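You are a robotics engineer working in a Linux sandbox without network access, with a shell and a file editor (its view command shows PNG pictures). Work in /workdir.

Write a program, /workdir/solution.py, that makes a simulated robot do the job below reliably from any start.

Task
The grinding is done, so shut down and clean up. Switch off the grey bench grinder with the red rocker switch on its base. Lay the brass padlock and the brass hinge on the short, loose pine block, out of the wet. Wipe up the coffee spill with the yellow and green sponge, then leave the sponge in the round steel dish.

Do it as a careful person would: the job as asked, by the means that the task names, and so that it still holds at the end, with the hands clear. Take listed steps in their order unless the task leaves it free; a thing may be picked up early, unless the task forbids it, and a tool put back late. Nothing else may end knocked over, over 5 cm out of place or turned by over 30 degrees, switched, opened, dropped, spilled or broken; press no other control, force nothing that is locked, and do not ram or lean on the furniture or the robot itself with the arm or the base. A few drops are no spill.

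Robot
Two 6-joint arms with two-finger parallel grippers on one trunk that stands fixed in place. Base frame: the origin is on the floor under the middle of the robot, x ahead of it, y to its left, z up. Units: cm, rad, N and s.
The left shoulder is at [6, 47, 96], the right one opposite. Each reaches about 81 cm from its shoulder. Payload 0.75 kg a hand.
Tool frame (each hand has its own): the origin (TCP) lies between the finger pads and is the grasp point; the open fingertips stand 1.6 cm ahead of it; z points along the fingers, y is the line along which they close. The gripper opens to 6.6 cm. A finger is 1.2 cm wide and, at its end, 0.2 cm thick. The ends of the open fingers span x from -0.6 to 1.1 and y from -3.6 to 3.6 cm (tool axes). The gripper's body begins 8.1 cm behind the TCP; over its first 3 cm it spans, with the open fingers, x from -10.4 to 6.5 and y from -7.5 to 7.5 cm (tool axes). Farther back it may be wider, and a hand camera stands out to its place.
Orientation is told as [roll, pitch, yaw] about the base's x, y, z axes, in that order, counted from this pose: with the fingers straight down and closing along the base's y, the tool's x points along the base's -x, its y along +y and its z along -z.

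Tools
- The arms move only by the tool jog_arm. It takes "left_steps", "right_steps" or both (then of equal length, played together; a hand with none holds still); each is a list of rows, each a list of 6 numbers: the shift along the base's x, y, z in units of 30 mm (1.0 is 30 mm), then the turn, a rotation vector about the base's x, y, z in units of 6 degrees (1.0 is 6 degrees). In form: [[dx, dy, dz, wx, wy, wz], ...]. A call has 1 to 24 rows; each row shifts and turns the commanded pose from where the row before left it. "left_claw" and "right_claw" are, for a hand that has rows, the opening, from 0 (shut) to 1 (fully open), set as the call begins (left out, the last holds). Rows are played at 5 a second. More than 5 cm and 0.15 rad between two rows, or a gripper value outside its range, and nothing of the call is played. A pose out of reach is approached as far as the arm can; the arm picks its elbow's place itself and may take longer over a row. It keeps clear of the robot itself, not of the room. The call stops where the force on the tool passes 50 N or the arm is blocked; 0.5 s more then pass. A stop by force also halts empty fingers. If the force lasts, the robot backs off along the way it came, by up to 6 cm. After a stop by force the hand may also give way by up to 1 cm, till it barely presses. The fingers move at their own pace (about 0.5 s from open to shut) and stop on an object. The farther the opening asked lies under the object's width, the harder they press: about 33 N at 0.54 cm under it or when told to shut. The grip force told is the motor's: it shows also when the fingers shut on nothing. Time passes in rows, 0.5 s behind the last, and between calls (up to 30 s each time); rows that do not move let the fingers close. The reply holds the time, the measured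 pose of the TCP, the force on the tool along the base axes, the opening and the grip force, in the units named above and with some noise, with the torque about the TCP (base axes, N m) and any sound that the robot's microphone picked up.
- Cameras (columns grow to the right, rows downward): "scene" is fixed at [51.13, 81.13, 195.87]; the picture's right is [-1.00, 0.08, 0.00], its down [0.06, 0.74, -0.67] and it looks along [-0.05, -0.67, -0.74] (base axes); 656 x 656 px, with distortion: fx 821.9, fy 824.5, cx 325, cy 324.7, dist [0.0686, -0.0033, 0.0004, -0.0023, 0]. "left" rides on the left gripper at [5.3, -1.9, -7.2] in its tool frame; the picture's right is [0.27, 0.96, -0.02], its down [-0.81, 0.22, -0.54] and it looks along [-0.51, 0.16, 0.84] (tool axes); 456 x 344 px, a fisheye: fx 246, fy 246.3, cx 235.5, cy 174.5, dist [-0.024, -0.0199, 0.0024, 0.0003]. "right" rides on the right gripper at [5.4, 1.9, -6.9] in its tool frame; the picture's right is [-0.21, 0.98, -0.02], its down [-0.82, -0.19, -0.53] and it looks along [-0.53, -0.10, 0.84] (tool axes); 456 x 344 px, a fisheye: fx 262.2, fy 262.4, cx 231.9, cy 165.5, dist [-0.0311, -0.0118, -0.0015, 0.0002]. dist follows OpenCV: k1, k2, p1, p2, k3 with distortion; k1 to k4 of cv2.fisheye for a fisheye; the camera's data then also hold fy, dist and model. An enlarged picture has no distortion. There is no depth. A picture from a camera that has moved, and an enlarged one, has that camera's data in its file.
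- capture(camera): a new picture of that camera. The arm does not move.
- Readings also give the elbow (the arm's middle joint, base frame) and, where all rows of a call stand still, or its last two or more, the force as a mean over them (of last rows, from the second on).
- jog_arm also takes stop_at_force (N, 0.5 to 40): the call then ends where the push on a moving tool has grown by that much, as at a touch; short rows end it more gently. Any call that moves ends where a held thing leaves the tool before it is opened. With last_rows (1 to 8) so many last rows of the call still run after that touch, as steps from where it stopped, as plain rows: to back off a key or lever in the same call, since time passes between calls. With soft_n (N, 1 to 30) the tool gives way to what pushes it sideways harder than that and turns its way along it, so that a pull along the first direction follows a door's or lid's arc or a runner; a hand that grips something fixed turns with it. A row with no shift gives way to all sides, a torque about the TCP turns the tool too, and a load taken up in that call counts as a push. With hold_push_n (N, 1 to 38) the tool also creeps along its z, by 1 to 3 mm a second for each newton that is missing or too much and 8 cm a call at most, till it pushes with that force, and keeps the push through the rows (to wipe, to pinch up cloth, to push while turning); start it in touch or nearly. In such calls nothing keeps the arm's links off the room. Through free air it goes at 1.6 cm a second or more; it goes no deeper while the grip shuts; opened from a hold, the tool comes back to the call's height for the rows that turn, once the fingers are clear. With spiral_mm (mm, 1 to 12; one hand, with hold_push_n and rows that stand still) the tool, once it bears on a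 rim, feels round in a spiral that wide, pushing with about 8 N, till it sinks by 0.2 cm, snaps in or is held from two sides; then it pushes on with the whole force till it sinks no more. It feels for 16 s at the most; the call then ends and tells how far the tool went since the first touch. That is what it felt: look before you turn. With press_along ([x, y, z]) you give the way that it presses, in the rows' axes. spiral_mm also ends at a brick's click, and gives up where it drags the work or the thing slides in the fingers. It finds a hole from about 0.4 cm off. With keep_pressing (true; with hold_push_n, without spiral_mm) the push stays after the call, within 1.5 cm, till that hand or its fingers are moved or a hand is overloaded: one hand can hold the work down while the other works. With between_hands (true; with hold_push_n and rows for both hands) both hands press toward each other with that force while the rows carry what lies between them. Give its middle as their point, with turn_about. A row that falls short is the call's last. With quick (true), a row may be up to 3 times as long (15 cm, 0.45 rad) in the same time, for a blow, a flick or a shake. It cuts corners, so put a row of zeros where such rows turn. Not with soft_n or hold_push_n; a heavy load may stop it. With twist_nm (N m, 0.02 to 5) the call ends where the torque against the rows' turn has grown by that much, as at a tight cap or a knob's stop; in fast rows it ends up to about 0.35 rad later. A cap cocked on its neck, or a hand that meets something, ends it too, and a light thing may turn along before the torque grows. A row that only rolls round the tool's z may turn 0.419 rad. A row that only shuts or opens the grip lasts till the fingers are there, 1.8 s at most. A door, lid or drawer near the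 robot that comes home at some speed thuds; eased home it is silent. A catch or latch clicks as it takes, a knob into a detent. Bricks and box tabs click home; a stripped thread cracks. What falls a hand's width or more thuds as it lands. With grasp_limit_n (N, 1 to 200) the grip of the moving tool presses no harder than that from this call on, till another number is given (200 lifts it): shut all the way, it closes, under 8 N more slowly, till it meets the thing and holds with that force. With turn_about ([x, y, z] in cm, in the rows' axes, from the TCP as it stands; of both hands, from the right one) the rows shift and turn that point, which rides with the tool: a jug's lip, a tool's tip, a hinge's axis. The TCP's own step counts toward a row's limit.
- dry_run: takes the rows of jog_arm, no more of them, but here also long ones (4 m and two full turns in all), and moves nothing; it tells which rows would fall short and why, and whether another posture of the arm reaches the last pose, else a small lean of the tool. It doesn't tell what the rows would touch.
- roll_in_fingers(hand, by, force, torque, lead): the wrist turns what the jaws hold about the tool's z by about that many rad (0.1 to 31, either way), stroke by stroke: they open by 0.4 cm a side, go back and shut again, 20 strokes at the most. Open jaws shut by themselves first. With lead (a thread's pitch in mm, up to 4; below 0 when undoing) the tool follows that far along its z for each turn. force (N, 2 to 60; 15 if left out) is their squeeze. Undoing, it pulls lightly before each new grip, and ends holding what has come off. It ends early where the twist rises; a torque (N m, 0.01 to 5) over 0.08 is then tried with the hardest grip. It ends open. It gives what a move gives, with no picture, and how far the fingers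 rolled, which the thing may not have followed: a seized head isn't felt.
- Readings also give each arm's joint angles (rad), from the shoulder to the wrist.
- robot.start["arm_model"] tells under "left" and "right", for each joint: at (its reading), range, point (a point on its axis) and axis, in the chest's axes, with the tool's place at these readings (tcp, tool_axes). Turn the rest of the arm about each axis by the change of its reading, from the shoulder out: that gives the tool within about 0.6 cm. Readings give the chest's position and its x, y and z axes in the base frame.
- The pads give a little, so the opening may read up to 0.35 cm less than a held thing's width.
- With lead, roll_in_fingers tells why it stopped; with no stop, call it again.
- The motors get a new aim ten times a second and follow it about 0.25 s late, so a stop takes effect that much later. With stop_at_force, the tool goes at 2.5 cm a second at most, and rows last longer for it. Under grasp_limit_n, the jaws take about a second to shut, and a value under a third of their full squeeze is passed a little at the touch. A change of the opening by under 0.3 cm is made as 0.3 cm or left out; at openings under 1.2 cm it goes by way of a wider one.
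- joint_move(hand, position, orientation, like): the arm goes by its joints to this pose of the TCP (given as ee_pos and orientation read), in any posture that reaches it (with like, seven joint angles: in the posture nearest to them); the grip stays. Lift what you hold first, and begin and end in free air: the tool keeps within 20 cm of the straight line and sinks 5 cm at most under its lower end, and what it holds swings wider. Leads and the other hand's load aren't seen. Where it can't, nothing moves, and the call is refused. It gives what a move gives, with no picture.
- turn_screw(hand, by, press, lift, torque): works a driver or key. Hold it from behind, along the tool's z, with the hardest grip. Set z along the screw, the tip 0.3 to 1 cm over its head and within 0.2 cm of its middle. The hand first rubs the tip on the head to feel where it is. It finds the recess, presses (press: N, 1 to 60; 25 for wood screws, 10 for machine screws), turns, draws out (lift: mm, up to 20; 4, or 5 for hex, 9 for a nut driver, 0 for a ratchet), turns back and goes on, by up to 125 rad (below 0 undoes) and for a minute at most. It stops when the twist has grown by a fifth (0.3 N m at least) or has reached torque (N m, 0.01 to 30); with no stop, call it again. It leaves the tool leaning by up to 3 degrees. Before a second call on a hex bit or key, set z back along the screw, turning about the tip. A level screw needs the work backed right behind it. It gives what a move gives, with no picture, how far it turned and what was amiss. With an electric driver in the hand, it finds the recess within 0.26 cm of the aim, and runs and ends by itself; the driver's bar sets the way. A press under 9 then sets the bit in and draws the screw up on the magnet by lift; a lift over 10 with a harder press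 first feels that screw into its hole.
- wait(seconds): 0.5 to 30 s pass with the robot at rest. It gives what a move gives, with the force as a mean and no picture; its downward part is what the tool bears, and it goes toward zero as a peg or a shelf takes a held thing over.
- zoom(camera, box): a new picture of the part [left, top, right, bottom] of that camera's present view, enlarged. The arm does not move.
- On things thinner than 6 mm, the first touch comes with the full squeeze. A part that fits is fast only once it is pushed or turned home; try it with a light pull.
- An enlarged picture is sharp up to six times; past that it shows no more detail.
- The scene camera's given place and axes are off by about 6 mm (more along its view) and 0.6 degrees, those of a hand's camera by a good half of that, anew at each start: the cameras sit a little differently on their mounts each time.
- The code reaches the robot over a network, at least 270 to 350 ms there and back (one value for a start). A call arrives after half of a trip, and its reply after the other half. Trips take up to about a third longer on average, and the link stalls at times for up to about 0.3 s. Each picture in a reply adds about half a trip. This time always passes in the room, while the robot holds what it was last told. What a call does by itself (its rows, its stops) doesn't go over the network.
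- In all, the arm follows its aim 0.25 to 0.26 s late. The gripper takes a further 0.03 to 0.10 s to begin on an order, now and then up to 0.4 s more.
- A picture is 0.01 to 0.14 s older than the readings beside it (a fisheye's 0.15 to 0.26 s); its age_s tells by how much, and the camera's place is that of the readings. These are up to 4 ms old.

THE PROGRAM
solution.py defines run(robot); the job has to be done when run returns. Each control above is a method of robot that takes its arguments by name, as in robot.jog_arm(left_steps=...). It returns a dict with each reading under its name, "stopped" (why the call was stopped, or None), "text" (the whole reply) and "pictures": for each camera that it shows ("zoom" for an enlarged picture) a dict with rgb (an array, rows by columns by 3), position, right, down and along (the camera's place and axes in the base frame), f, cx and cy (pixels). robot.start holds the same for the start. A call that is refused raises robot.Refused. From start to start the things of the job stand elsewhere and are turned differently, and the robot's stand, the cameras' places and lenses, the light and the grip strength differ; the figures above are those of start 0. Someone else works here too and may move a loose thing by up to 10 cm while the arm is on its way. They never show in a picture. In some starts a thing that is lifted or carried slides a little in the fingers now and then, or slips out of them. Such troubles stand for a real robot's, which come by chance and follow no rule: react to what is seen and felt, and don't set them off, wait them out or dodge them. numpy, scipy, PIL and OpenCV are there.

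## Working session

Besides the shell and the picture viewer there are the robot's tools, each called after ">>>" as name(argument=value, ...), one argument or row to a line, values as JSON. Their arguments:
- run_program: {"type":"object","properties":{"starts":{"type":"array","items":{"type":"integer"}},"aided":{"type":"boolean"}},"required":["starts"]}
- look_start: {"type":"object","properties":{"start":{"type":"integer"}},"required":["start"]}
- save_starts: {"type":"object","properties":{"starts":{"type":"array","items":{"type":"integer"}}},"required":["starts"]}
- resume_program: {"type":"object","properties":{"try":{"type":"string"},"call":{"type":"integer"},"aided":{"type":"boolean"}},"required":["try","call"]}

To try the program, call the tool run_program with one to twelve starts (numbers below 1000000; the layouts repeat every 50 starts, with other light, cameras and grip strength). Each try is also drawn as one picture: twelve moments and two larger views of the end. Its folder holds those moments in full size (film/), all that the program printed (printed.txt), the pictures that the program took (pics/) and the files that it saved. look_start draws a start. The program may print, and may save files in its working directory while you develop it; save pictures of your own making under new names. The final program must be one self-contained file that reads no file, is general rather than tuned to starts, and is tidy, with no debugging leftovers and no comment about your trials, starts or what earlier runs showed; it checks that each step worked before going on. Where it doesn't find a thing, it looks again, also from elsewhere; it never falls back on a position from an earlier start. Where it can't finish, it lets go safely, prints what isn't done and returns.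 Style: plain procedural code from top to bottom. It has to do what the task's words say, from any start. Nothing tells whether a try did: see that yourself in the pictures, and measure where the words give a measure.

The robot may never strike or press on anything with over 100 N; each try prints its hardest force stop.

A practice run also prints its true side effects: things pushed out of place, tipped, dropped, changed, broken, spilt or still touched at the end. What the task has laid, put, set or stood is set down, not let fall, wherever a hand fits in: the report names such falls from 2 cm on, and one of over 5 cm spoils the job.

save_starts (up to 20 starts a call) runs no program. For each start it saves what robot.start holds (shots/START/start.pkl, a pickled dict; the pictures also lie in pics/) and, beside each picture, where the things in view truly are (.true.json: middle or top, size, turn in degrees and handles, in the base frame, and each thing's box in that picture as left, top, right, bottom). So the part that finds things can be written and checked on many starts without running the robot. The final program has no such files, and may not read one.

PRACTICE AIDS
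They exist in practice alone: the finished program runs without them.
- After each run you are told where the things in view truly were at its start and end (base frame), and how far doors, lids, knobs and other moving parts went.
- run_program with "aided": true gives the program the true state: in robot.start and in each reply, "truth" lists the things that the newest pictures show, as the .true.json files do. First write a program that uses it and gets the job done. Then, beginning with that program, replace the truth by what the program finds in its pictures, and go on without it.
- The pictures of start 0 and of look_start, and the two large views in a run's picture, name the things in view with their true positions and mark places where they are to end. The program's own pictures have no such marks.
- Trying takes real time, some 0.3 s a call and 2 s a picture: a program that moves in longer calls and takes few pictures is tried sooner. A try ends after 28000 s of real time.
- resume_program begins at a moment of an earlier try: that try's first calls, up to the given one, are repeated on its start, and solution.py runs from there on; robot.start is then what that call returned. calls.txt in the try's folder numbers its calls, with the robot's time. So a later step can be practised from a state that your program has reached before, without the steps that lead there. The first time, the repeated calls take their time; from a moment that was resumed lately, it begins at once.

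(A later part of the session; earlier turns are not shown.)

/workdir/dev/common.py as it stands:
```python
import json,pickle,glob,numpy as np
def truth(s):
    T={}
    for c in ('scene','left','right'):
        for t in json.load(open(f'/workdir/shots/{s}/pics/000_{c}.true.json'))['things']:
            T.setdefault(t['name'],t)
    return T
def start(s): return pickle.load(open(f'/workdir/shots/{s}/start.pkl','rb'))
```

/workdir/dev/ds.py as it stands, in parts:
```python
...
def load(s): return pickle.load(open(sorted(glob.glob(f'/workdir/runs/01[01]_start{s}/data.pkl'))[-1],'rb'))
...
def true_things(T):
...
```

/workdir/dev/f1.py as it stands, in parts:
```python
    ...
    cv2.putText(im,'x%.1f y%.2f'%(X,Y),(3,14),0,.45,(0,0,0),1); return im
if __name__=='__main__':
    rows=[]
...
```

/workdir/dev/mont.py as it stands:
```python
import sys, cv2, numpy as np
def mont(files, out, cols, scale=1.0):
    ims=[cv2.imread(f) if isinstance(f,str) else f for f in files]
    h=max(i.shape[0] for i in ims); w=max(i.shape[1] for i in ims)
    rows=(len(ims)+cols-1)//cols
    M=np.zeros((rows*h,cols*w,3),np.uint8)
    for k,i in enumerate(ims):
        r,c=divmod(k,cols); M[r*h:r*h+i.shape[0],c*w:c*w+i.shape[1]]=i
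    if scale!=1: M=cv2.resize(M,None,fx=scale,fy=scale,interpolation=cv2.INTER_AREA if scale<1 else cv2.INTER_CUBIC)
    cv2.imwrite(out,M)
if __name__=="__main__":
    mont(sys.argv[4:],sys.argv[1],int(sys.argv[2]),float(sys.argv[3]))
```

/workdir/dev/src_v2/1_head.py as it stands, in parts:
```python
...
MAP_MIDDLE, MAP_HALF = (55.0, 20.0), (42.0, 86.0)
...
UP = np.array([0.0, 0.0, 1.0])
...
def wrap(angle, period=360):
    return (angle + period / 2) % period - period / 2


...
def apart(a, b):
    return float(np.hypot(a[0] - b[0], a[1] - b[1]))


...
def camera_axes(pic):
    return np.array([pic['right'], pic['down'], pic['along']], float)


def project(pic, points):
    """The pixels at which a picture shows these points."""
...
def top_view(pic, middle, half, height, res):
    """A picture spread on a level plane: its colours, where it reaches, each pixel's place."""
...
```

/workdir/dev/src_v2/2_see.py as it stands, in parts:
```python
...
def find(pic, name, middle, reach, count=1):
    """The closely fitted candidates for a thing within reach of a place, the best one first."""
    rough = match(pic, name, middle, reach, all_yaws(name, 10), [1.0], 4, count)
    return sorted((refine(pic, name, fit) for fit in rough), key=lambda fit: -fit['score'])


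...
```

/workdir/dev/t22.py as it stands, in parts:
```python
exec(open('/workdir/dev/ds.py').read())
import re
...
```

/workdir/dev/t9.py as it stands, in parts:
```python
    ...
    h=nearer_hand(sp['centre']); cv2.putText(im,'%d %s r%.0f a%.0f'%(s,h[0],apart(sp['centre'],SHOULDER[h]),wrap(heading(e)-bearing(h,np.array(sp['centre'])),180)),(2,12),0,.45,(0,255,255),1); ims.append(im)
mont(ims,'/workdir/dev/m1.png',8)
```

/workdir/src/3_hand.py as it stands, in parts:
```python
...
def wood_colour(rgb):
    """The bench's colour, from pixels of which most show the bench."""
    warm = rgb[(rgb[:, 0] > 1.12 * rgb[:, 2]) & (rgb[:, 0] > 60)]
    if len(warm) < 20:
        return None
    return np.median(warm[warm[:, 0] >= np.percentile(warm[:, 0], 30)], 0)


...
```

>>> run_program(
  starts=[4,25,1,2,30,35],
)

```text
start 4: the program ran to its end; ended at 346 s after 214 calls; force stops 0; side effects: none; picture: runs/031_start4/film.png
truly, at the start (base frame, cm): bench grinder switch middle [84.5, -35.6, 88.8], turned to 7.0 degrees (shut -7.0, open 7.0); padlock middle [41.8, 12.1, 86.8], turned 87.0 degrees; pine block middle [49.3, -0.7, 88.2], turned -95.0 degrees; hinge middle [47.1, 27.8, 86.4], turned -164.0 degrees; sponge middle [49.5, -35.8, 87.7]; steel parts dish middle [70.7, -27.2, 88.3], turned -152.0 degrees; thick screw middle [58.2, 24.9, 86.4], turned 47.0 degrees; sanding block middle [65.5, 2.7, 87.5], turned -3.0 degrees
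truly, at the end (base frame, cm): bench grinder switch middle [84.5, -35.6, 88.9], turned to -7.0 degrees (shut -7.0, open 7.0); padlock middle [49.5, -4.5, 91.2], turned 72.0 degrees; pine block middle [49.3, -0.7, 88.2], turned -95.0 degrees; hinge middle [49.9, 4.0, 90.8], turned 86.0 degrees; sponge middle [70.2, -26.4, 88.1]; steel parts dish middle [70.1, -26.6, 88.3], turned -144.0 degrees
truly, parts that move: bench grinder switch turns from -7 (shut) to 7 (open) degrees: 7 at the start, -7 to 7 on the way, -7 at the end; bench grinder wheels turns from 0 (shut) to 180 (open) degrees: 534632 at the start, 534632 to 1.35042e+06 on the way, 1.35042e+06 at the end; driver chuck turns from 0 (shut) to 360 (open) degrees: 0 at the start, 0 to 0 on the way, 0 at the end; driver trigger slides from 0 (shut) to 7 (open) mm: -0 at the start, -0 to -0 on the way, -0 at the end; right started screw slides from 0 (shut) to 22 (open) mm: 0 at the start, 0 to 0 on the way, 0 at the end; driver pack gauge button slides from 0 (shut) to 2 (open) mm: -0 at the start, -0 to -0 on the way, -0 at the end
dish1 l:pad T1 ON padlock 0.90[-4.4 -1.6] 0.50[-0.8 -2.8] False; l:hin T1 ON hinge 0.92[ 3.5 -0.3] 0.69[ 7.7 -0.6] True; |2.3/2 4.2/-3 r:spo wet 0; T1 g0.00 wet 0; All done.

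start 25: the program ran to its end; ended at 371 s after 231 calls; force stops 0; side effects: none; picture: runs/031_start25/film.png
truly, at the start (base frame, cm): bench grinder switch middle [86.8, -33.3, 89.5], turned to 7.0 degrees (shut -7.0, open 7.0); padlock middle [44.7, 21.6, 87.5], turned -45.0 degrees; pine block middle [47.0, -7.1, 88.9], turned 26.0 degrees; hinge middle [36.3, 7.0, 87.1], turned -92.0 degrees; sponge middle [52.7, -41.4, 88.3]; steel parts dish middle [69.9, -28.5, 88.9], turned 89.0 degrees; sanding block middle [61.2, 0.7, 88.2], turned 6.0 degrees; thick screw middle [56.0, 20.5, 87.0], turned 61.0 degrees; driver chuck middle [58.2, 26.6, 105.7], turned to 0.0 degrees (shut 0.0, open 360.0); thick screw middle [54.1, 26.1, 87.0], turned -14.0 degrees; bench battery charger middle [63.7, 12.6, 89.2], turned -76.0 degrees; thick screw middle [50.8, 31.4, 87.0], turned -113.0 degrees; bench charger plug middle [65.5, -8.2, 87.4], turned -80.0 degrees; steel plate middle [36.9, 39.5, 87.1], turned -130.0 degrees
truly, at the end (base frame, cm): bench grinder switch middle [86.8, -33.3, 89.5], turned to -7.0 degrees (shut -7.0, open 7.0); padlock middle [51.1, -4.8, 91.9], turned -153.0 degrees; pine block middle [47.0, -7.1, 88.9], turned 26.0 degrees; hinge middle [43.0, -9.2, 91.5], turned -155.0 degrees; sponge middle [69.3, -27.7, 88.7]; steel parts dish middle [69.4, -28.0, 88.9], turned 93.0 degrees; steel plate middle [36.9, 39.5, 87.1], turned -130.0 degrees
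truly, parts that move: bench grinder switch turns from -7 (shut) to 7 (open) degrees: 7 at the start, -7 to 7 on the way, -7 at the end; driver chuck turns from 0 (shut) to 360 (open) degrees: 0 at the start, 0 to 0 on the way, 0 at the end; bench grinder wheels turns from 0 (shut) to 180 (open) degrees: 522624 at the start, 522624 to 1.31478e+06 on the way, 1.31478e+06 at the end; driver trigger slides from 0 (shut) to 7 (open) mm: -0 at the start, -0 to -0 on the way, -0 at the end; right started screw slides from 0 (shut) to 22 (open) mm: 0 at the start, 0 to 0 on the way, 0 at the end; driver pack gauge button slides from 0 (shut) to 2 (open) mm: -0 at the start, -0 to -0 on the way, -0 at the end
dish1 l:pad T0 T0 ON padlock 1.06[4.7 1.8] 0.41[ 4.2 -0.1] False; l:hin T1 ON hinge 1.10[-3.  -0.4] 0.61[-0.1 -0.4] True; |1.9/-3 4.1/1 r:spo wet 0; T1 g0.00 wet 0; All done.

start 1: the program ran to its end; ended at 383 s after 238 calls; force stops 0; side effects: none; picture: runs/031_start1/film.png
truly, at the start (base frame, cm): bench grinder switch middle [81.0, -31.3, 87.9], turned to 7.0 degrees (shut -7.0, open 7.0); padlock middle [42.7, 27.3, 85.8], turned -80.0 degrees; pine block middle [42.3, 3.1, 87.3], turned 163.0 degrees; hinge middle [34.9, 15.0, 85.4], turned 112.0 degrees; sponge middle [51.4, -36.2, 86.7]; steel parts dish middle [63.6, -26.9, 87.3], turned -45.0 degrees; thick screw middle [50.8, 25.4, 85.4], turned 18.0 degrees; sanding block middle [57.7, 4.4, 86.6], turned 2.0 degrees; driver chuck middle [58.6, 28.7, 104.1], turned to 0.0 degrees (shut 0.0, open 360.0); bench battery charger middle [61.1, 16.1, 87.6], turned -80.0 degrees; thick screw middle [54.2, 29.9, 85.4], turned 1.0 degrees; steel plate middle [33.7, 38.1, 85.5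], turned -82.0 degrees; bench charger plug middle [60.4, -3.9, 85.8], turned -87.0 degrees; thick screw middle [47.6, 35.0, 85.4], turned -95.0 degrees; driver trigger middle [65.4, 29.4, 99.7], slid to -0.0 (shut 0.0, open 0.7); cordless driver middle [67.6, 29.7, 98.1], turned 96.0 degrees
truly, at the end (base frame, cm): bench grinder switch middle [81.0, -31.3, 87.9], turned to -7.0 degrees (shut -7.0, open 7.0); padlock middle [46.8, 1.6, 90.2], turned 164.0 degrees; pine block middle [42.3, 3.1, 87.3], turned 163.0 degrees; hinge middle [39.7, 3.9, 89.8], turned -16.0 degrees; sponge middle [62.8, -26.0, 87.1]; steel parts dish middle [62.7, -25.9, 87.3], turned -33.0 degrees; steel plate middle [33.7, 38.1, 85.5], turned -82.0 degrees
truly, parts that move: bench grinder switch turns from -7 (shut) to 7 (open) degrees: 7 at the start, -7 to 7 on the way, -7 at the end; driver chuck turns from 0 (shut) to 360 (open) degrees: 0 at the start, 0 to 0 on the way, 0 at the end; driver trigger slides from 0 (shut) to 7 (open) mm: -0 at the start, -0 to -0 on the way, -0 at the end; bench grinder wheels turns from 0 (shut) to 180 (open) degrees: 616796 at the start, 616796 to 1.45836e+06 on the way, 1.45836e+06 at the end; right started screw slides from 0 (shut) to 22 (open) mm: 0 at the start, 0 to 0 on the way, 0 at the end; driver pack gauge button slides from 0 (shut) to 2 (open) mm: -0 at the start, -0 to -0 on the way, -0 at the end
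dish1 l:pad T1 ON padlock 0.91[-4.7 -1.2] 0.48[-5.5 -6.3] False; l:hin T1 ON hinge 1.04[ 4. -0.] 0.61[-3.1 -5. ] True; |2.5/-2 4.1/-1 r:spo wet 0; T1 g0.30 g0.30 g0.25 g0.00 wet 0; All done.

start 2: the program ran to its end; ended at 390 s after 248 calls; force stops 0; side effects: none; picture: runs/031_start2/film.png
truly, at the start (base frame, cm): bench grinder switch middle [81.8, -27.3, 88.8], turned to 7.0 degrees (shut -7.0, open 7.0); padlock middle [45.3, 25.8, 86.8], turned -171.0 degrees; pine block middle [43.2, 12.1, 88.3], turned -86.0 degrees; hinge middle [33.8, 30.8, 86.4], turned -76.0 degrees; sponge middle [43.6, -39.8, 87.7]; steel parts dish middle [64.0, -22.7, 88.3], turned -30.0 degrees; sanding block middle [57.3, 7.6, 87.6], turned 4.0 degrees; thick screw middle [46.9, 34.6, 86.4], turned -23.0 degrees; driver chuck middle [60.1, 31.0, 105.1], turned to 0.0 degrees (shut 0.0, open 360.0); bench battery charger middle [60.2, 19.3, 88.6], turned -78.0 degrees; measuring jug middle [67.6, -67.7, 97.3], turned -94.0 degrees; bench charger plug middle [61.5, -2.7, 86.8], turned -78.0 degrees; thick screw middle [56.0, 29.7, 86.4], turned 64.0 degrees
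truly, at the end (base frame, cm): bench grinder switch middle [81.8, -27.3, 88.9], turned to -7.0 degrees (shut -7.0, open 7.0); padlock middle [43.4, 7.7, 91.2], turned 94.0 degrees; pine block middle [43.2, 12.1, 88.3], turned -86.0 degrees; hinge middle [43.2, 13.8, 90.8], turned -87.0 degrees; sponge middle [71.3, -19.8, 88.1]; steel parts dish middle [71.2, -19.9, 88.3], turned -27.0 degrees
truly, parts that move: bench grinder switch turns from -7 (shut) to 7 (open) degrees: 7 at the start, -7 to 7 on the way, -7 at the end; driver chuck turns from 0 (shut) to 360 (open) degrees: 0 at the start, 0 to 0 on the way, 0 at the end; bench grinder wheels turns from 0 (shut) to 180 (open) degrees: 622456 at the start, 622456 to 1.37167e+06 on the way, 1.37167e+06 at the end; driver trigger slides from 0 (shut) to 7 (open) mm: -0 at the start, -0 to -0 on the way, -0 at the end; right started screw slides from 0 (shut) to 22 (open) mm: 0 at the start, 0 to 0 on the way, 0 at the end; driver pack gauge button slides from 0 (shut) to 2 (open) mm: -0 at the start, -0 to -0 on the way, -0 at the end; middle started screw slides from 0 (shut) to 22 (open) mm: 0 at the start, 0 to 0 on the way, 0 at the end; left started screw slides from 0 (shut) to 22 (open) mm: 0 at the start, 0 to 0 on the way, 0 at the end
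dish1 l:pad T1 ON padlock 1.10[-4.3 -1.3] 0.60[-5.9 -1.6] False; l:hin T1 ON hinge 1.23[ 3.1 -0.1] 0.70[-0.  -0.2] False; |1.5/1 2.9/-4 2.8/-4 |2.4/-1 3.5/-3 4.3/1 r:spo wet 0; T1 g0.00 wet 0; All done.

start 30: the program ran to its end; ended at 381 s after 236 calls; force stops 0; side effects: none; picture: runs/031_start30/film.png
truly, at the start (base frame, cm): bench grinder switch middle [78.7, -24.8, 89.1], turned to 7.0 degrees (shut -7.0, open 7.0); padlock middle [47.4, 24.1, 87.1], turned 178.0 degrees; pine block middle [33.8, 13.8, 88.5], turned -130.0 degrees; hinge middle [30.4, 32.3, 86.7], turned 43.0 degrees; sponge middle [50.9, -23.3, 88.0]; steel parts dish middle [65.8, -16.9, 88.6], turned 110.0 degrees; sanding block middle [55.6, 12.1, 87.8], turned 1.0 degrees; driver chuck middle [59.3, 34.3, 105.3], turned to 0.0 degrees (shut 0.0, open 360.0); thick screw middle [54.5, 32.6, 86.7], turned 53.0 degrees; bench battery charger middle [61.8, 23.7, 88.8], turned -84.0 degrees; bench charger plug middle [62.8, 0.8, 87.0], turned -80.0 degrees; thick screw middle [49.3, 42.5, 86.7], turned -4.0 degrees; measuring jug middle [68.7, -59.1, 97.6], turned -52.0 degrees; driver trigger middle [65.9, 36.0, 100.9], slid to -0.0 (shut 0.0, open 0.7); thick screw middle [54.9, 44.0, 86.7], turned -47.0 degrees; cordless driver middle [68.0, 36.5, 99.3], turned 104.0 degrees
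truly, at the end (base frame, cm): bench grinder switch middle [78.7, -24.8, 89.2], turned to -7.0 degrees (shut -7.0, open 7.0); padlock middle [31.2, 10.0, 91.5], turned 51.0 degrees; pine block middle [33.8, 13.8, 88.5], turned -130.0 degrees; hinge middle [36.6, 16.7, 91.1], turned 51.0 degrees; sponge middle [66.2, -16.0, 88.4]; steel parts dish middle [65.9, -15.9, 88.6], turned 118.0 degrees
truly, parts that move: bench grinder switch turns from -7 (shut) to 7 (open) degrees: 7 at the start, -7 to 7 on the way, -7 at the end; driver chuck turns from 0 (shut) to 360 (open) degrees: 0 at the start, 0 to 0 on the way, 0 at the end; driver trigger slides from 0 (shut) to 7 (open) mm: -0 at the start, -0 to -0 on the way, -0 at the end; bench grinder wheels turns from 0 (shut) to 180 (open) degrees: 631375 at the start, 631375 to 1.38914e+06 on the way, 1.38914e+06 at the end; driver pack gauge button slides from 0 (shut) to 2 (open) mm: -0 at the start, -0 to -0 on the way, -0 at the end; right started screw slides from 0 (shut) to 22 (open) mm: 0 at the start, 0 to 0 on the way, 0 at the end
dish1 l:pad T1 ON padlock 0.82[-4.5 -1.6] 0.46[ 3.1 -6.8] False; l:hin T1 ON hinge 1.08[ 2.6 -0.3] 1.00[ 2.7 -0.3] True; |1.5/-7 1.9/-7 3.0/1 4.4/1 r:spo wet 0; T0 T1 g0.00 wet 0; All done.

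start 35: the program ran to its end; ended at 376 s after 197 calls; force stops 0; side effects: driver was pushed out of place; stray screw was pushed out of place; sponge was laid on the spill, not wiped over it; picture: runs/031_start35/film.png
truly, at the start (base frame, cm): bench grinder switch middle [85.1, -35.5, 88.6], turned to 7.0 degrees (shut -7.0, open 7.0); padlock middle [39.1, 6.5, 86.5], turned -29.0 degrees; pine block middle [44.5, -6.3, 88.0], turned 109.0 degrees; hinge middle [38.3, 17.3, 86.1], turned -149.0 degrees; sponge middle [46.7, -41.0, 87.4]; steel parts dish middle [71.1, -32.7, 88.0], turned -16.0 degrees; thick screw middle [50.1, 24.8, 86.1], turned 6.0 degrees; sanding block middle [60.3, -0.8, 87.3], turned 4.0 degrees; bench charger plug middle [60.7, -5.8, 86.5], turned -90.0 degrees; thick screw middle [47.2, 29.9, 86.1], turned -19.0 degrees; bench battery charger middle [63.2, 11.0, 88.3], turned -78.0 degrees; steel plate middle [37.3, 36.8, 86.2], turned -98.0 degrees; thick screw middle [60.5, 20.8, 86.1], turned 9.0 degrees; driver chuck middle [57.1, 32.2, 104.8], turned to 0.0 degrees (shut 0.0, open 360.0)
truly, at the end (base frame, cm): bench grinder switch middle [85.1, -35.5, 88.6], turned to -7.0 degrees (shut -7.0, open 7.0); padlock middle [56.7, 37.4, 90.9], turned -86.0 degrees; pine block middle [44.5, -6.4, 88.0], turned 109.0 degrees; hinge middle [38.3, 17.3, 86.1], turned -149.0 degrees; sponge middle [46.7, -41.0, 87.4]; steel parts dish middle [70.8, -32.4, 88.0], turned -12.0 degrees; steel plate middle [37.3, 36.8, 86.2], turned -98.0 degrees; thick screw middle [47.2, 29.9, 86.1], turned -19.0 degrees
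truly, parts that move: bench grinder switch turns from -7 (shut) to 7 (open) degrees: 7 at the start, -7 to 7 on the way, -7 at the end; driver chuck turns from 0 (shut) to 360 (open) degrees: 0 at the start, 0 to 0.1 on the way, 0.1 at the end; bench grinder wheels turns from 0 (shut) to 180 (open) degrees: 574086 at the start, 574086 to 1.26521e+06 on the way, 1.26521e+06 at the end; right started screw slides from 0 (shut) to 22 (open) mm: 0 at the start, 0 to 0 on the way, 0 at the end; driver trigger slides from 0 (shut) to 7 (open) mm: -0 at the start, -0 to -0 on the way, -0 at the end; middle started screw slides from 0 (shut) to 22 (open) mm: 0 at the start, 0 to 0 on the way, 0 at the end; left started screw slides from 0 (shut) to 22 (open) mm: 0 at the start, 0 to 0 on the way, 0 at the end; kitchen scale tare button slides from 0 (shut) to 2 (open) mm: -0 at the start, -0 to -0 on the way, -0 at the end
dish1 l:pad T0 T0 ON padlock 0.56[-4.7 -6.4] 0.49[5.1 2.8] False; l:pad T1 ON padlock 0.55[1.  0.4] 0.42[-2.1 -0. ] True; l:pad FAIL ON padlock 0.55[1.  0.4] 0.43[ 2.8 -6.6] True; l:pad FAIL ON padlock 0.56[1.  0.4] 0.43[-2.1 -0. ] True; Not done: lay the padlock on the block, lay the hinge on the block, wipe up the spill, leave the sponge in the dish
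```

```bash
cd /workdir && grep -nE '^>|LOOK|SURVEY|SCENE' runs/031_start35/log.txt | cut -c1-330 | sed -n '2p;17,75p'
```

```text
4:> take_stock -> {spo={pla=[ 46.5 -41.6  86. ] yaw=74.00 siz=1.00 sco=1.55} dis={pla=[ 70.5 -33.2  86. ] yaw=0 siz=1.00 sco=1.39} blo={pla=[55.2 40.5 86. ] yaw=94.00 siz=0.98 sco=0.89} hin={pla=[38.9 16.6 86. ] yaw=121.30 siz=0.94 sco=0.87}}
44:> take_stock -> {spo={pla=[ 46.5 -41.6  86. ] yaw=74.00 siz=1.00 sco=1.55} dis={pla=[ 70.2 -32.9  86. ] yaw=0 siz=1.00 sco=1.40} blo={pla=[55.2 40.5 86. ] yaw=94.00 siz=0.98 sco=0.88} hin={pla=[38.9 16.6 86. ] yaw=121.30 siz=0.94 sco=0.86}}
46:LOOK 10 True err [ 0.9 -3.6  0.4] [ 0.05 -1.71  0.25] t91 l [19.89 21.14 22.05] r29.4 ylS [-59.5   0.7   3.2] W43.7 F [-5.  7. -3.] gap 6.61 0.0 
48:LOOK 11 True err [ 2.3 -2.6  0.5] [-0.08 -1.52  0.33] t94 l [27.59 28.77 22.11] r28.3 ylS [-39.7  -1.5   0.6] W43.8 F [ 7. -6. -0.] gap 6.61 0.1 
50:LOOK 12 True err [ 2.9 -1.5  0.4] [-0.26 -1.32  0.39] t96 l [32.18 37.67 22.17] r27.8 ylS [-20.3  -0.8   0.1] W43.8 F [12. -4.  8.] gap 6.61 0.0 
52:LOOK 13 True err [ 4.3 -1.3  0.7] [-1.15 -1.84  0.01] t100 l [32.54 51.5  21.77] r26.9 ylS [10.6  0.   1.3] W44.5 F [-11.  -4.  -8.] gap 6.61 0.2 
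54:LOOK 14 True err [3.9 0.9 0.7] [-1.1  -2.14 -0.31] t103 l [27.6  64.79 21.78] r28.0 ylS [40.1 -1.8  0.8] W46.3 F [ -8.  -8. -10.] gap 6.61 0.1 
57:LOOK 15 True err [0.7 1.2 2.2] [-0.39 -0.84  0.27] t111 r [ 26.26 -27.64  22.26] r28.0 ylS [46.2  0.8  1.2] W44.2 F [-1.  1.  7.] gap 6.61 0.0 
59:LOOK 16 True err [1.3 1.2 2.3] [-0.33 -0.78  0.26] t114 r [ 31.36 -35.1   22.03] r28.0 ylS [25.1  0.3  0.4] W44.0 F [8. 5. 7.] gap 6.61 0.0 
61:LOOK 17 True err [1.7 0.8 2.4] [-0.26 -0.58  0.23] t117 r [ 34.01 -44.35  21.78] r28.1 ylS [ 5.1 -0.   0.4] W43.7 F [9. 2. 6.] gap 6.61 0.0 
63:> search_bench -> [8]
65:LOOK 18 True err [ 1.6 -3.6 -0. ] [-0.12 -1.57  0.15] t133 l [35.62  4.56  8.43] r51.8 ylS [60.3 21.5 -3.4] W56.5 F [-13.  23.  -6.] gap 6.61 0.1 
66:> spot padlock -> {pla=[38.1  4.1 86. ] yaw=61.30 siz=0.98 sco=0.87}
68:LOOK 19 True err [ 1.6 -3.6  0.1] [-0.21 -1.46  0.18] t135 l [37.13  2.85  5.28] r54.0 ylS [61.5 20.   0.3] W58.8 F [-18.  27.  -6.] gap 6.61 0.0 
69:> spot padlock -> {pla=[38.1  4.2 86. ] yaw=62.60 siz=0.96 sco=1.15}
70:> hover_over left padlock -> ((0,0),20)
73:LOOK 20 True err [ 1.6 -3.6 -0.4] [-0.2  -1.53  0.23] t140 l [38.15  4.17  2.54] r53.6 ylS [62.  19.9  0.2] W57.5 F [ 18. -29.   1.] gap 5.89 0.1 
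80:> creep ended [ 0.04 -0.13  0.89] clicks 1
82:> pick left padlock -> {gri=(0,0) lea=20 siz=0.96 hei=1.05 hom=([38.1  3.9 87.1],arr3)}
83:> pose_on_block left padlock -> ([54.3 35.9 86. ],364.00,20)
87:LOOK 22 True err [ 2.9 -1.9 -0.5] [-0.7  -1.65  0.24] t160 l [53.96 35.96  8.06] r49.2 ylS [ 4.  18.7  1.1] W47.5 F [18. -4.  4.] gap 3.97 27.4 
88:SCENE 23
89:> spot block -> {pla=[52.4 49.6 86. ] yaw=94.70 siz=0.94 sco=0.39}
90:> spot block -> {pla=[57.5 52.9 86. ] yaw=94.70 siz=1.04 sco=0.84}
91:> target_stayed left padlock block -> False
92:> pose_on_block left padlock -> ([56.6 48.3 86. ],364.70,20)
95:LOOK 24 False err [ 2.9 -1.9 -0.5] [-0.7  -1.65  0.24] t169 l [56.6  48.3   7.96] r50.6 ylS [ 4.3 20.1 -0.8] W48.5 F [-19.  -3.  -2.] gap 3.97 27.9 
96:SCENE 25
97:> spot block -> {pla=[52.4 54.2 86. ] yaw=94.00 siz=0.94 sco=0.37}
98:> spot block -> {pla=[54. 53. 86.] yaw=93.40 siz=0.94 sco=0.69}
99:> target_stayed left padlock block -> False
101:SCENE 26
102:> spot block -> {pla=[55.  43.2 86. ] yaw=94.70 siz=1.00 sco=0.75}
113:> creep ended [-0.01  0.02  0.05] clicks 1
114:> set_down left padlock -> True
118:> put left padlock block -> None
120:SURVEY 29
121:> take_stock -> {spo={pla=[ 46.5 -41.6  86. ] yaw=74.00 siz=1.00 sco=1.55} dis={pla=[ 70.2 -32.9  86. ] yaw=0 siz=1.00 sco=1.40} blo={pla=[55.2 40.5 86. ] yaw=94.70 siz=0.98 sco=0.88} hin={pla=[38.9 16.6 86. ] yaw=121.30 siz=0.94 sco=0.88}}
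122:> lies_on_block padlock -> False
124:LOOK 30 True err [ 1.7 -2.   0.6] [ 0.57 -1.84  0.68] t223 l [21.22 22.68 22.57] r28.7 ylS [-59.    1.3  -0.6] W42.7 F [ 0. -2.  8.] gap 6.58 0.0 
126:LOOK 31 True err [ 2.4 -2.4  0.5] [ 0.05 -1.6   0.45] t226 l [26.68 29.13 21.84] r27.3 ylS [-39.7  -0.    0.5] W42.4 F [ 8. -7.  6.] gap 6.58 0.0 
128:LOOK 32 True err [ 3.  -1.4  0.4] [-0.25 -1.4   0.5 ] t229 l [32.09 37.52 21.88] r27.8 ylS [-20.4  -1.3   0.1] W43.5 F [ -9.   3. -10.] gap 6.58 0.1 
130:LOOK 33 True err [ 3.6 -1.2  0.4] [-1.2  -1.59  0.25] t232 l [32.57 52.21 21.67] r27.1 ylS [10.4 -0.   0.5] W44.3 F [-11.  -4. -10.] gap 6.58 0.1 
132:LOOK 34 True err [3.7 0.5 0.6] [-1.25 -2.02 -0.32] t235 l [27.29 64.18 21.45] r27.4 ylS [40.1 -1.4  1. ] W45.6 F [-9. -9. -9.] gap 6.58 0.1 
135:LOOK 35 True err [0.9 1.4 2.3] [-0.32 -0.96  0.26] t244 r [ 25.84 -27.85  21.76] r27.6 ylS [45.6 -1.6  0.3] W44.1 F [-7. -6. -5.] gap 6.61 0.1 
137:LOOK 36 True err [1.3 1.2 2.3] [-0.34 -0.75  0.22] t247 r [ 31.45 -34.64  22.11] r28.3 ylS [24.7  0.5 -0.1] W44.2 F [8. 6. 4.] gap 6.61 0.1 
139:LOOK 37 True err [1.6 0.8 2.5] [-0.25 -0.58  0.22] t249 r [ 34.06 -44.36  22.12] r28.2 ylS [5.2 0.6 0.6] W43.8 F [12.  4.  8.] gap 6.61 0.1 
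141:> search_bench -> [8]
143:LOOK 38 True err [ 1.7 -3.7  0. ] [-0.17 -1.58  0.18] t266 l [36.42  4.76  8.52] r52.1 ylS [60.5 21.7 -2.7] W57.0 F [-13.  21.  -5.] gap 6.58 0.1 
144:> spot padlock -> {pla=[38.6  4.3 86. ] yaw=62.70 siz=0.98 sco=0.83}
146:LOOK 39 True err [ 1.7 -3.6  0.2] [-0.25 -1.47  0.2 ] t269 l [37.69  3.    5.62] r54.2 ylS [62.8 19.8  0. ] W59.1 F [-18.  28.  -6.] gap 6.58 0.1 
147:> spot padlock -> {pla=[38.6  4.3 86. ] yaw=62.70 siz=0.98 sco=1.16}
148:> hover_over left padlock -> ((0,0),20)
152:LOOK 40 True err [ 1.7 -3.6 -0.2] [-0.21 -1.55  0.28] t276 l [38.71  4.16  2.66] r53.9 ylS [62.3 20.2 -0.3] W57.7 F [-18.  26.  -4.] gap 5.97 0.0 
159:> creep ended [ 0.1  -0.08  0.96] clicks 1
161:> pick left padlock -> {gri=(0,0) lea=20 siz=0.98 hei=1.14 hom=([38.8  4.2 87.1],arr3)}
162:> pose_on_block left padlock -> ([54.3 36.  86. ],364.70,20)
166:LOOK 42 True err [ 2.4 -2.3 -0.6] [-0.75 -1.53  0.17] t295 l [53.82 35.93  7.72] r49.1 ylS [ 4.4 18.9  0.7] W47.4 F [20. -3.  0.] gap 3.97 28.1 
167:SCENE 43
168:> spot block -> {pla=[52.1 49.6 86. ] yaw=96.00 siz=0.94 sco=0.37}
```

View /workdir/runs/031_start35/film.png

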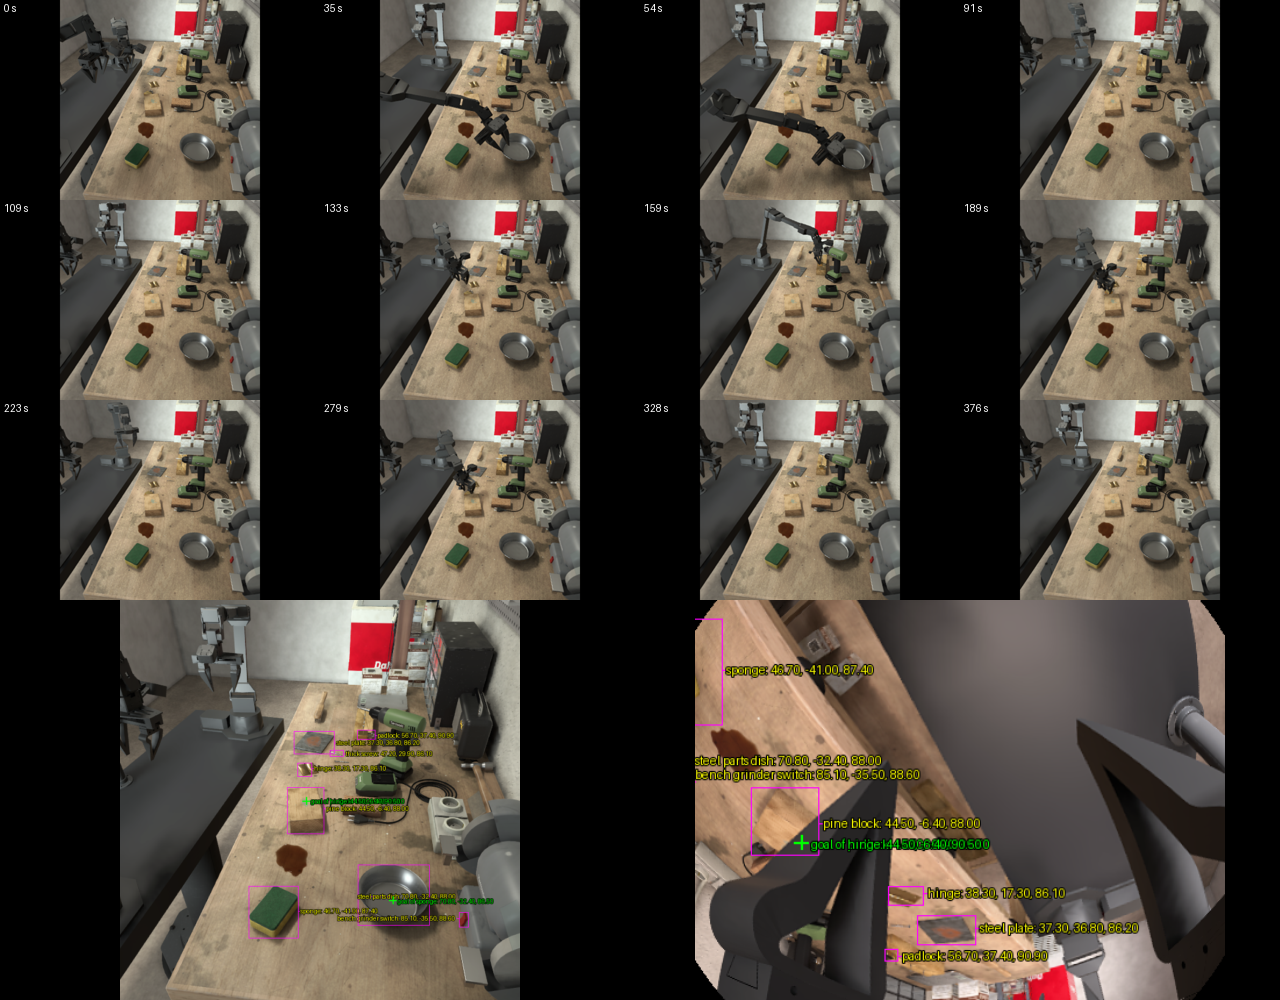

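>>> save_starts(
  starts=[50,51,52,53,54,55,56,57,58,59,60,61,62,63,64,65,66,67,68,69],
)

```text
shots/50: start.pkl, pics/000_scene.true.json, pics/000_right.true.json, pics/000_left.true.json
shots/51: start.pkl, pics/000_scene.true.json, pics/000_right.true.json, pics/000_left.true.json
shots/52: start.pkl, pics/000_scene.true.json, pics/000_right.true.json, pics/000_left.true.json
shots/53: start.pkl, pics/000_scene.true.json, pics/000_right.true.json, pics/000_left.true.json
shots/54: start.pkl, pics/000_scene.true.json, pics/000_right.true.json, pics/000_left.true.json
shots/55: start.pkl, pics/000_scene.true.json, pics/000_right.true.json, pics/000_left.true.json
shots/56: start.pkl, pics/000_scene.true.json, pics/000_right.true.json, pics/000_left.true.json
shots/57: start.pkl, pics/000_scene.true.json, pics/000_right.true.json, pics/000_left.true.json
shots/58: start.pkl, pics/000_scene.true.json, pics/000_right.true.json, pics/000_left.true.json
shots/59: start.pkl, pics/000_scene.true.json, pics/000_right.true.json, pics/000_left.true.json
shots/60: start.pkl, pics/000_scene.true.json, pics/000_right.true.json, pics/000_left.true.json
shots/61: start.pkl, pics/000_scene.true.json, pics/000_right.true.json, pics/000_left.true.json
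shots/62: start.pkl, pics/000_scene.true.json, pics/000_right.true.json, pics/000_left.true.json
shots/63: start.pkl, pics/000_scene.true.json, pics/000_right.true.json, pics/000_left.true.json
shots/64: start.pkl, pics/000_scene.true.json, pics/000_right.true.json, pics/000_left.true.json
shots/65: start.pkl, pics/000_scene.true.json, pics/000_right.true.json, pics/000_left.true.json
shots/66: start.pkl, pics/000_scene.true.json, pics/000_right.true.json, pics/000_left.true.json
shots/67: start.pkl, pics/000_scene.true.json, pics/000_right.true.json, pics/000_left.true.json
shots/68: start.pkl, pics/000_scene.true.json, pics/000_right.true.json, pics/000_left.true.json
shots/69: start.pkl, pics/000_scene.true.json, pics/000_right.true.json, pics/000_left.true.json
```

>>> save_starts(
  starts=[70,71,72,73,74,75,76,77,78,79,80,81,82,83,84,85,86,87,88,89],
)

```text
shots/70: start.pkl, pics/000_scene.true.json, pics/000_right.true.json, pics/000_left.true.json
shots/71: start.pkl, pics/000_scene.true.json, pics/000_right.true.json, pics/000_left.true.json
shots/72: start.pkl, pics/000_scene.true.json, pics/000_right.true.json, pics/000_left.true.json
shots/73: start.pkl, pics/000_scene.true.json, pics/000_right.true.json, pics/000_left.true.json
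shots/74: start.pkl, pics/000_scene.true.json, pics/000_right.true.json, pics/000_left.true.json
shots/75: start.pkl, pics/000_scene.true.json, pics/000_right.true.json, pics/000_left.true.json
shots/76: start.pkl, pics/000_scene.true.json, pics/000_right.true.json, pics/000_left.true.json
shots/77: start.pkl, pics/000_scene.true.json, pics/000_right.true.json, pics/000_left.true.json
shots/78: start.pkl, pics/000_scene.true.json, pics/000_right.true.json, pics/000_left.true.json
shots/79: start.pkl, pics/000_scene.true.json, pics/000_right.true.json, pics/000_left.true.json
shots/80: start.pkl, pics/000_scene.true.json, pics/000_right.true.json, pics/000_left.true.json
shots/81: start.pkl, pics/000_scene.true.json, pics/000_right.true.json, pics/000_left.true.json
shots/82: start.pkl, pics/000_scene.true.json, pics/000_right.true.json, pics/000_left.true.json
shots/83: start.pkl, pics/000_scene.true.json, pics/000_right.true.json, pics/000_left.true.json
shots/84: start.pkl, pics/000_scene.true.json, pics/000_right.true.json, pics/000_left.true.json
shots/85: start.pkl, pics/000_scene.true.json, pics/000_right.true.json, pics/000_left.true.json
shots/86: start.pkl, pics/000_scene.true.json, pics/000_right.true.json, pics/000_left.true.json
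shots/87: start.pkl, pics/000_scene.true.json, pics/000_right.true.json, pics/000_left.true.json
shots/88: start.pkl, pics/000_scene.true.json, pics/000_right.true.json, pics/000_left.true.json
shots/89: start.pkl, pics/000_scene.true.json, pics/000_right.true.json, pics/000_left.true.json
```

```bash
cd /workdir && nproc; free -g | head -2; df -h . | tail -1; ls dev; cat dev/lib0.py | head -40; python3 -c "
import sys; sys.path.insert(0,'dev')
from common import *
for k,v in truth(35).items(): print(k,v['centre'] if 'centre' in v else v,v.get('size'),v.get('yaw'))
"
```

```text
2
               total        used        free      shared  buff/cache   available
Mem:               3           0           3           0           0           3
/dev/vda        252G  6.8G   75G   9% /
c1.py
common.py
ds.py
e1.py
e2.py
e3.py
e4.py
e5.py
e6.py
f1.py
f2.py
geo.py
hook.py
lib0.py
m1.png
m2.png
mk.sh
mont.py
reg.py
src_v1
src_v2
t1.py
t2.py
t20.py
t21.py
t22.py
t3.py
t4.py
t5.py
t6.py
t7.py
t8.py
t9.py
v1.py
v2.py
v3.py
x1.py
x2.py
x3.py
x4.py
x5.py
x6.py
x7.py
zm.py
import numpy as np, cv2, pickle
from scipy.spatial.transform import Rotation as Rot
np.set_printoptions(precision=2,suppress=True,linewidth=170)
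DOWN=np.diag([-1.,1,-1])
SH={'left':np.array([6,47,96.]),'right':np.array([6,-47,96.])}
class G: r=None; robot=None
def axes(p): return np.array([p['right'],p['down'],p['along']],float)
def project(p,P):
    c=(np.asarray(P,float)-p['position'])@axes(p).T
    x,y,z=c[...,0],c[...,1],c[...,2]
    k=p.get('dist')
    if p.get('model')=='fisheye':
        r=np.maximum(np.hypot(x,y),1e-9); t=np.arctan2(r,z)
        d=t*(1+k[0]*t**2+k[1]*t**4+k[2]*t**6+k[3]*t**8)/r
        a,b=x*d,y*d
    else:
        z=np.maximum(z,1e-3); a,b=x/z,y/z
        if k is not None:
            r2=a*a+b*b; g=1+k[0]*r2+k[1]*r2**2+k[4]*r2**3
            a,b=a*g+2*k[2]*a*b+k[3]*(r2+2*a*a),b*g+k[2]*(r2+2*b*b)+2*k[3]*a*b
    return np.stack([p['cx']+p['f']*a,p['cy']+p.get('fy',p['f'])*b],-1)
def pose(h):
    return np.array(G.r[h+'_ee_pos']),Rot.from_euler('xyz',G.r[h+'_orientation']).as_matrix()@DOWN
def ori(yaw,lean=0,roll=0):
    return Rot.from_euler('ZYZ',[yaw,-lean,roll],degrees=True).as_matrix()@DOWN
def bearing(h,p): return np.degrees(np.arctan2(p[1]-SH[h][1],p[0]-SH[h][0]))
def jog(h,d,w=(0,0,0),claw=None,step=3.0,still=0,**kw):
    d=np.array(d,float); w=np.array(w,float)
    n=max(1,int(np.ceil(max(np.linalg.norm(d)/step,np.linalg.norm(w)/0.12))))
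    rows=[list(map(float,np.r_[d/n/3,np.degrees(w)/n/6]))]*n+[[0]*6]*still
    for i in range(0,len(rows),24):
        a={h+'_steps':rows[i:i+24]}
        if claw is not None: a[h+'_claw']=claw
        G.r=G.robot.jog_arm(**a,**kw)
        if G.r['stopped']: print('  STOP',G.r['stopped']); break
    return G.r
def move(h,p,R=None,it=1,**kw):
    for i in range(it):
        q,Q=pose(h)
        jog(h,np.array(p)-q,Rot.from_matrix(R@Q.T).as_rotvec() if R is not None else (0,0,0),**kw)
bench grinder switch [85.1, -35.5, 88.6] None None
padlock [39.1, 6.5, 86.5] [4.0, 6.3, 1.5] -29.0
pine block [44.5, -6.3, 88.0] [15.0, 9.0, 4.4] 109.0
hinge [38.3, 17.3, 86.1] [3.2, 7.1, 0.7] -149.0
sponge [46.7, -41.0, 87.4] None None
steel parts dish [71.1, -32.7, 88.0] [15.0, 14.6, 4.4] -16.0
thick screw [50.1, 24.8, 86.1] [5.4, 1.1, 0.8] 6.0
sanding block [60.3, -0.8, 87.3] [11.0, 6.2, 3.0] 4.0
bench charger plug [60.7, -5.8, 86.5] [3.5, 1.4, 7.5] -90.0
bench battery charger [63.2, 11.0, 88.3] [8.6, 13.1, 5.0] -78.0
steel plate [37.3, 36.8, 86.2] [14.0, 11.0, 0.8] -98.0
driver chuck [57.1, 32.2, 104.8] None None
```

```bash
cd /workdir && cat >> dev/ds.py <<'E'
from common import truth,start
def start_map(s):
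    sc=start(s)['pictures']['scene']; m={k:np.array(sc[k]) for k in('position','right','down','along')}; m.update(f=2*sc['f'],cx=2*sc['cx'],cy=2*sc['cy'])
    u,v=np.meshgrid(np.arange(0,1312,8)+3.5,np.arange(0,1312,8)+3.5); P=np.dstack([(u-m['cx'])/m['f'],(v-m['cy'])/m['f'],np.ones(u.shape)])@camera_axes(m)+m['position']
    q=cv2.resize(lib0.project(sc,P).astype(np.float32),(1312,1312))
    m['rgb']=cv2.remap(sc['rgb'],q,None,cv2.INTER_CUBIC); m['usable']=((q>3)&(q<652)).all(-1).astype(np.uint8)
    rgb,shown,_=top_view(m,(50,20),(22,70),0,2); m['wood']=wood_colour(rgb[shown]); return m
ALL=list(range(40))+list(range(50,90))
E
cat > dev/t23.py <<'E'
exec(open('/workdir/dev/ds.py').read())
from multiprocessing import Pool
cv2.setNumThreads(1)
def one(s):
    m=start_map(s); T=true_things(truth(s))
    if 'block' not in T: return s,None
    p,y,_=T['block']; t=find(m,'block',p,3)[0]
    fs=[f for f in find(m,'block',MAP_MIDDLE,MAP_HALF,6) if apart(f['place'],p)>8]
    return s,(t,fs,p,y,m['position'])
if __name__=='__main__':
    R=dict(Pool(2).map(one,ALL)); pickle.dump(R,open('/tmp/blocks.pkl','wb'))
    o=sorted((r[0]['score']-(r[1][0]['score'] if r[1] else 0),s) for s,r in R.items() if r)
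    print([s for s,r in R.items() if not r])
    ims=[]
    for d,s in o[:14]:
        t,fs,p,y,c=R[s]; print(s,'%.2f'%t['score'],p,'dyaw %.0f'%wrap(t['yaw']-y,180),'false %.2f'%fs[0]['score'],fs[0]['place'],c.round())
        m=start_map(s)
        for f in (t,fs[0]):
            u=project(m,f['place']+2*UP); r=int(16*m['f']/np.linalg.norm(f['place']-c))
            im=cv2.resize(cv2.getRectSubPix(m['rgb'],(2*r,2*r),tuple(map(float,u))),(200,200))[...,::-1].copy(); cv2.putText(im,'%d %.2f'%(s,f['score']),(3,14),0,.5,(0,255,255)); ims.append(im)
    mont(ims,'/workdir/dev/m1.png',6)
E
time python3 dev/t23.py
```

```text
[]
35 0.80 [44.5 -6.3 88. ] dyaw -0 false 0.82 [55.12 40.75 86.  ] [ 67. -87. 153.]
64 0.71 [37.2 16.7 88.6] dyaw -1 false 0.70 [87.88 98.62 86.  ] [-17. -82. 169.]
68 0.80 [38.5  8.9 88.9] dyaw 1 false 0.77 [58.62 58.75 86.  ] [  42. -100.  171.]
81 0.82 [43.2  1.9 87.8] dyaw -0 false 0.77 [90.12 13.5  86.  ] [ 76.  58. 172.]
67 0.92 [42.9  8.3 89. ] dyaw -1 false 0.87 [54.88 60.25 86.  ] [  61. -104.  164.]
37 1.00 [41.2  3.3 87.9] dyaw -1 false 0.94 [63.38 51.25 86.  ] [ 50. -64. 171.]
71 0.86 [40.7  0.2 87.8] dyaw 1 false 0.80 [54.5  44.25 86.  ] [ 58. -65. 170.]
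51 0.89 [42.3  3.1 87.3] dyaw 1 false 0.78 [54.5 61.5 86. ] [ 63. -54. 176.]
60 0.76 [38.5  5.6 88.4] dyaw 0 false 0.65 [ 79.5  -18.88  86.  ] [ 34.  47. 176.]
13 0.97 [31.   2.9 87.2] dyaw -2 false 0.85 [53.75 45.75 86.  ] [ 74. -75. 158.]
72 0.96 [32.   5.  89.1] dyaw 0 false 0.83 [52.75 56.38 86.  ] [  60. -112.  159.]
54 0.93 [49.3 -0.7 88.2] dyaw 1 false 0.80 [ 83.12 -28.38  86.  ] [ 84. -58. 172.]
62 0.88 [37.4 10.4 89.1] dyaw -0 false 0.75 [90.75 95.62 86.  ] [ 17. -87. 179.]
5 0.83 [34.3  7.4 87.5] dyaw -1 false 0.68 [56.62 65.62 86.  ] [  1. -91. 173.]
real	1m16.932s
user	2m20.994s
sys	0m4.144s
```

View /workdir/dev/m1.png

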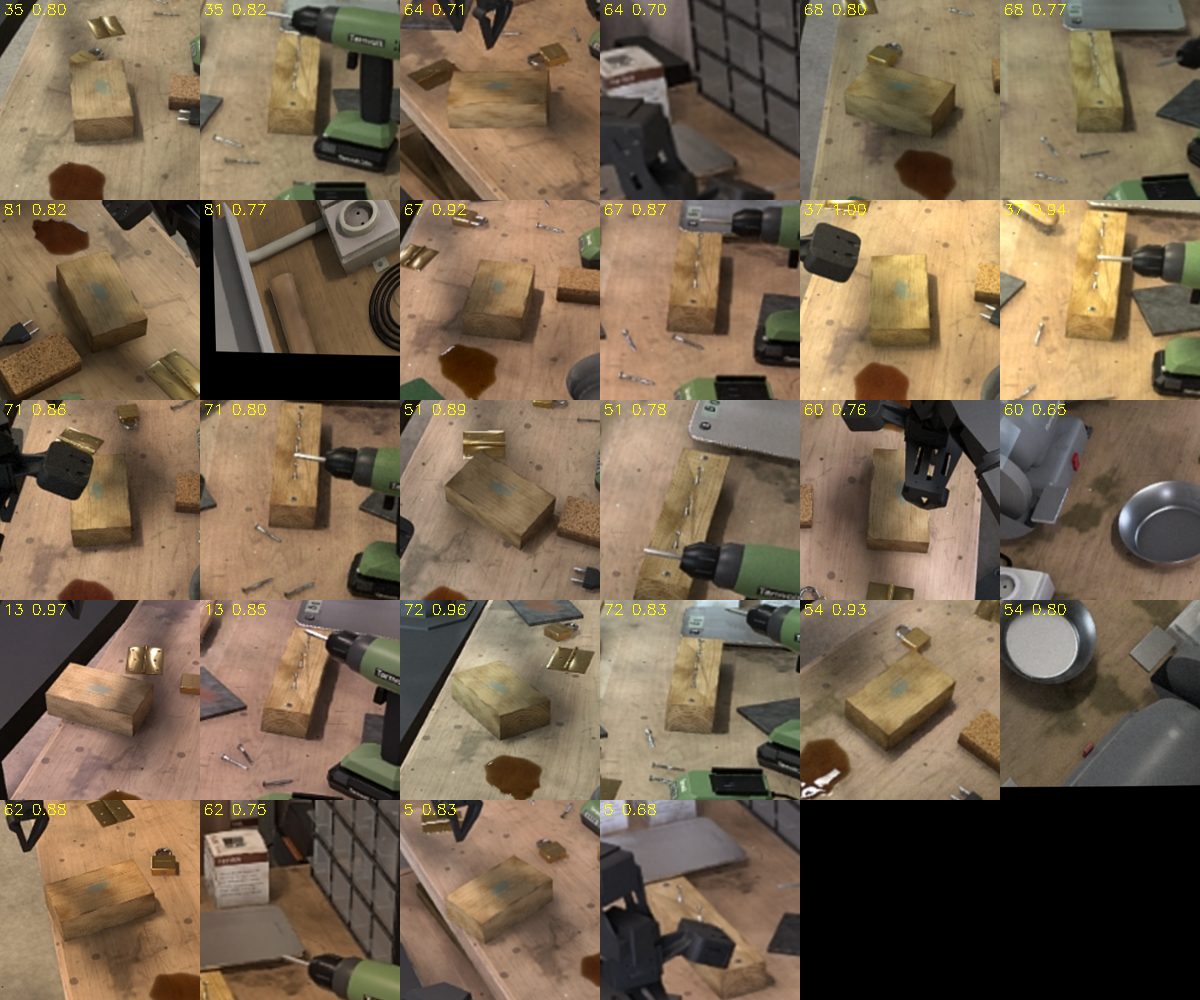

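```bash
cd /workdir && sed -n 74,81p runs/031_start35/log.txt | cut -c1-130; cat > dev/t24.py <<'E'
exec(open('/workdir/dev/ds.py').read())
R=pickle.load(open('/tmp/blocks.pkl','rb'))
ims=[cv2.resize(cv2.imread('/workdir/runs/031_start35/'+f),(400,400 if 'z' in f else 300)) for f in('d020_l.png','d021_z.png')]
for s in (37,51,13,67):
    m=start_map(s); f=R[s][1][0]
    im=top_view(m,f['place'],25,4.4,8)[0][:400,:400,::-1].copy()
    for k in range(0,400,40): cv2.line(im,(0,k),(8,k),(0,255,255)); cv2.line(im,(k,0),(k,8),(0,255,255))
    ims.append(im)
mont(ims,'/workdir/dev/m1.png',3)
E
python3 dev/t24.py
```

```text
  creep[2] t143 l [38.12  4.12  2.57] r53.6 ylS [62.7 20.1 -0.2] W57.5 F [  9. -13.  -2.] gap 5.89 0.1 
  creep[2] t144 l [38.1   4.17  2.15] r53.5 ylS [62.5 20.1 -0.1] W57.4 F [ 15. -26.   2.] gap 5.89 0.1 
  creep[3] t146 l [38.04  4.2   1.61] r53.5 ylS [62.9 20.1  0.3] W57.4 F [-5.  6.  3.] gap 5.89 0.0 
  creep[2] t147 l [38.03  4.16  1.07] r53.5 ylS [62.3 19.9  0.2] W57.2 F [ 5. -9.  5.] gap 5.89 0.0 
  creep[2] t148 l [38.07  4.18  0.94] r53.5 ylS [63.1 20.4 -0.5] W57.1 F [ 10. -15.   9.] gap 5.83 0.1 
  creep[3] t150 l [38.1   3.99  1.08] r53.7 ylS [62.2 19.6 -0.2] W57.2 F [-17.  25.  -1.] gap 5.89 0.0 
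> creep ended [ 0.04 -0.13  0.89] clicks 1
  grip_brass[3] t152 l [38.11  3.95  1.05] r53.7 ylS [62.2 19.3 -0.1] W57.2 F [-12.  18.  -0.] gap 3.97 28.0 
```

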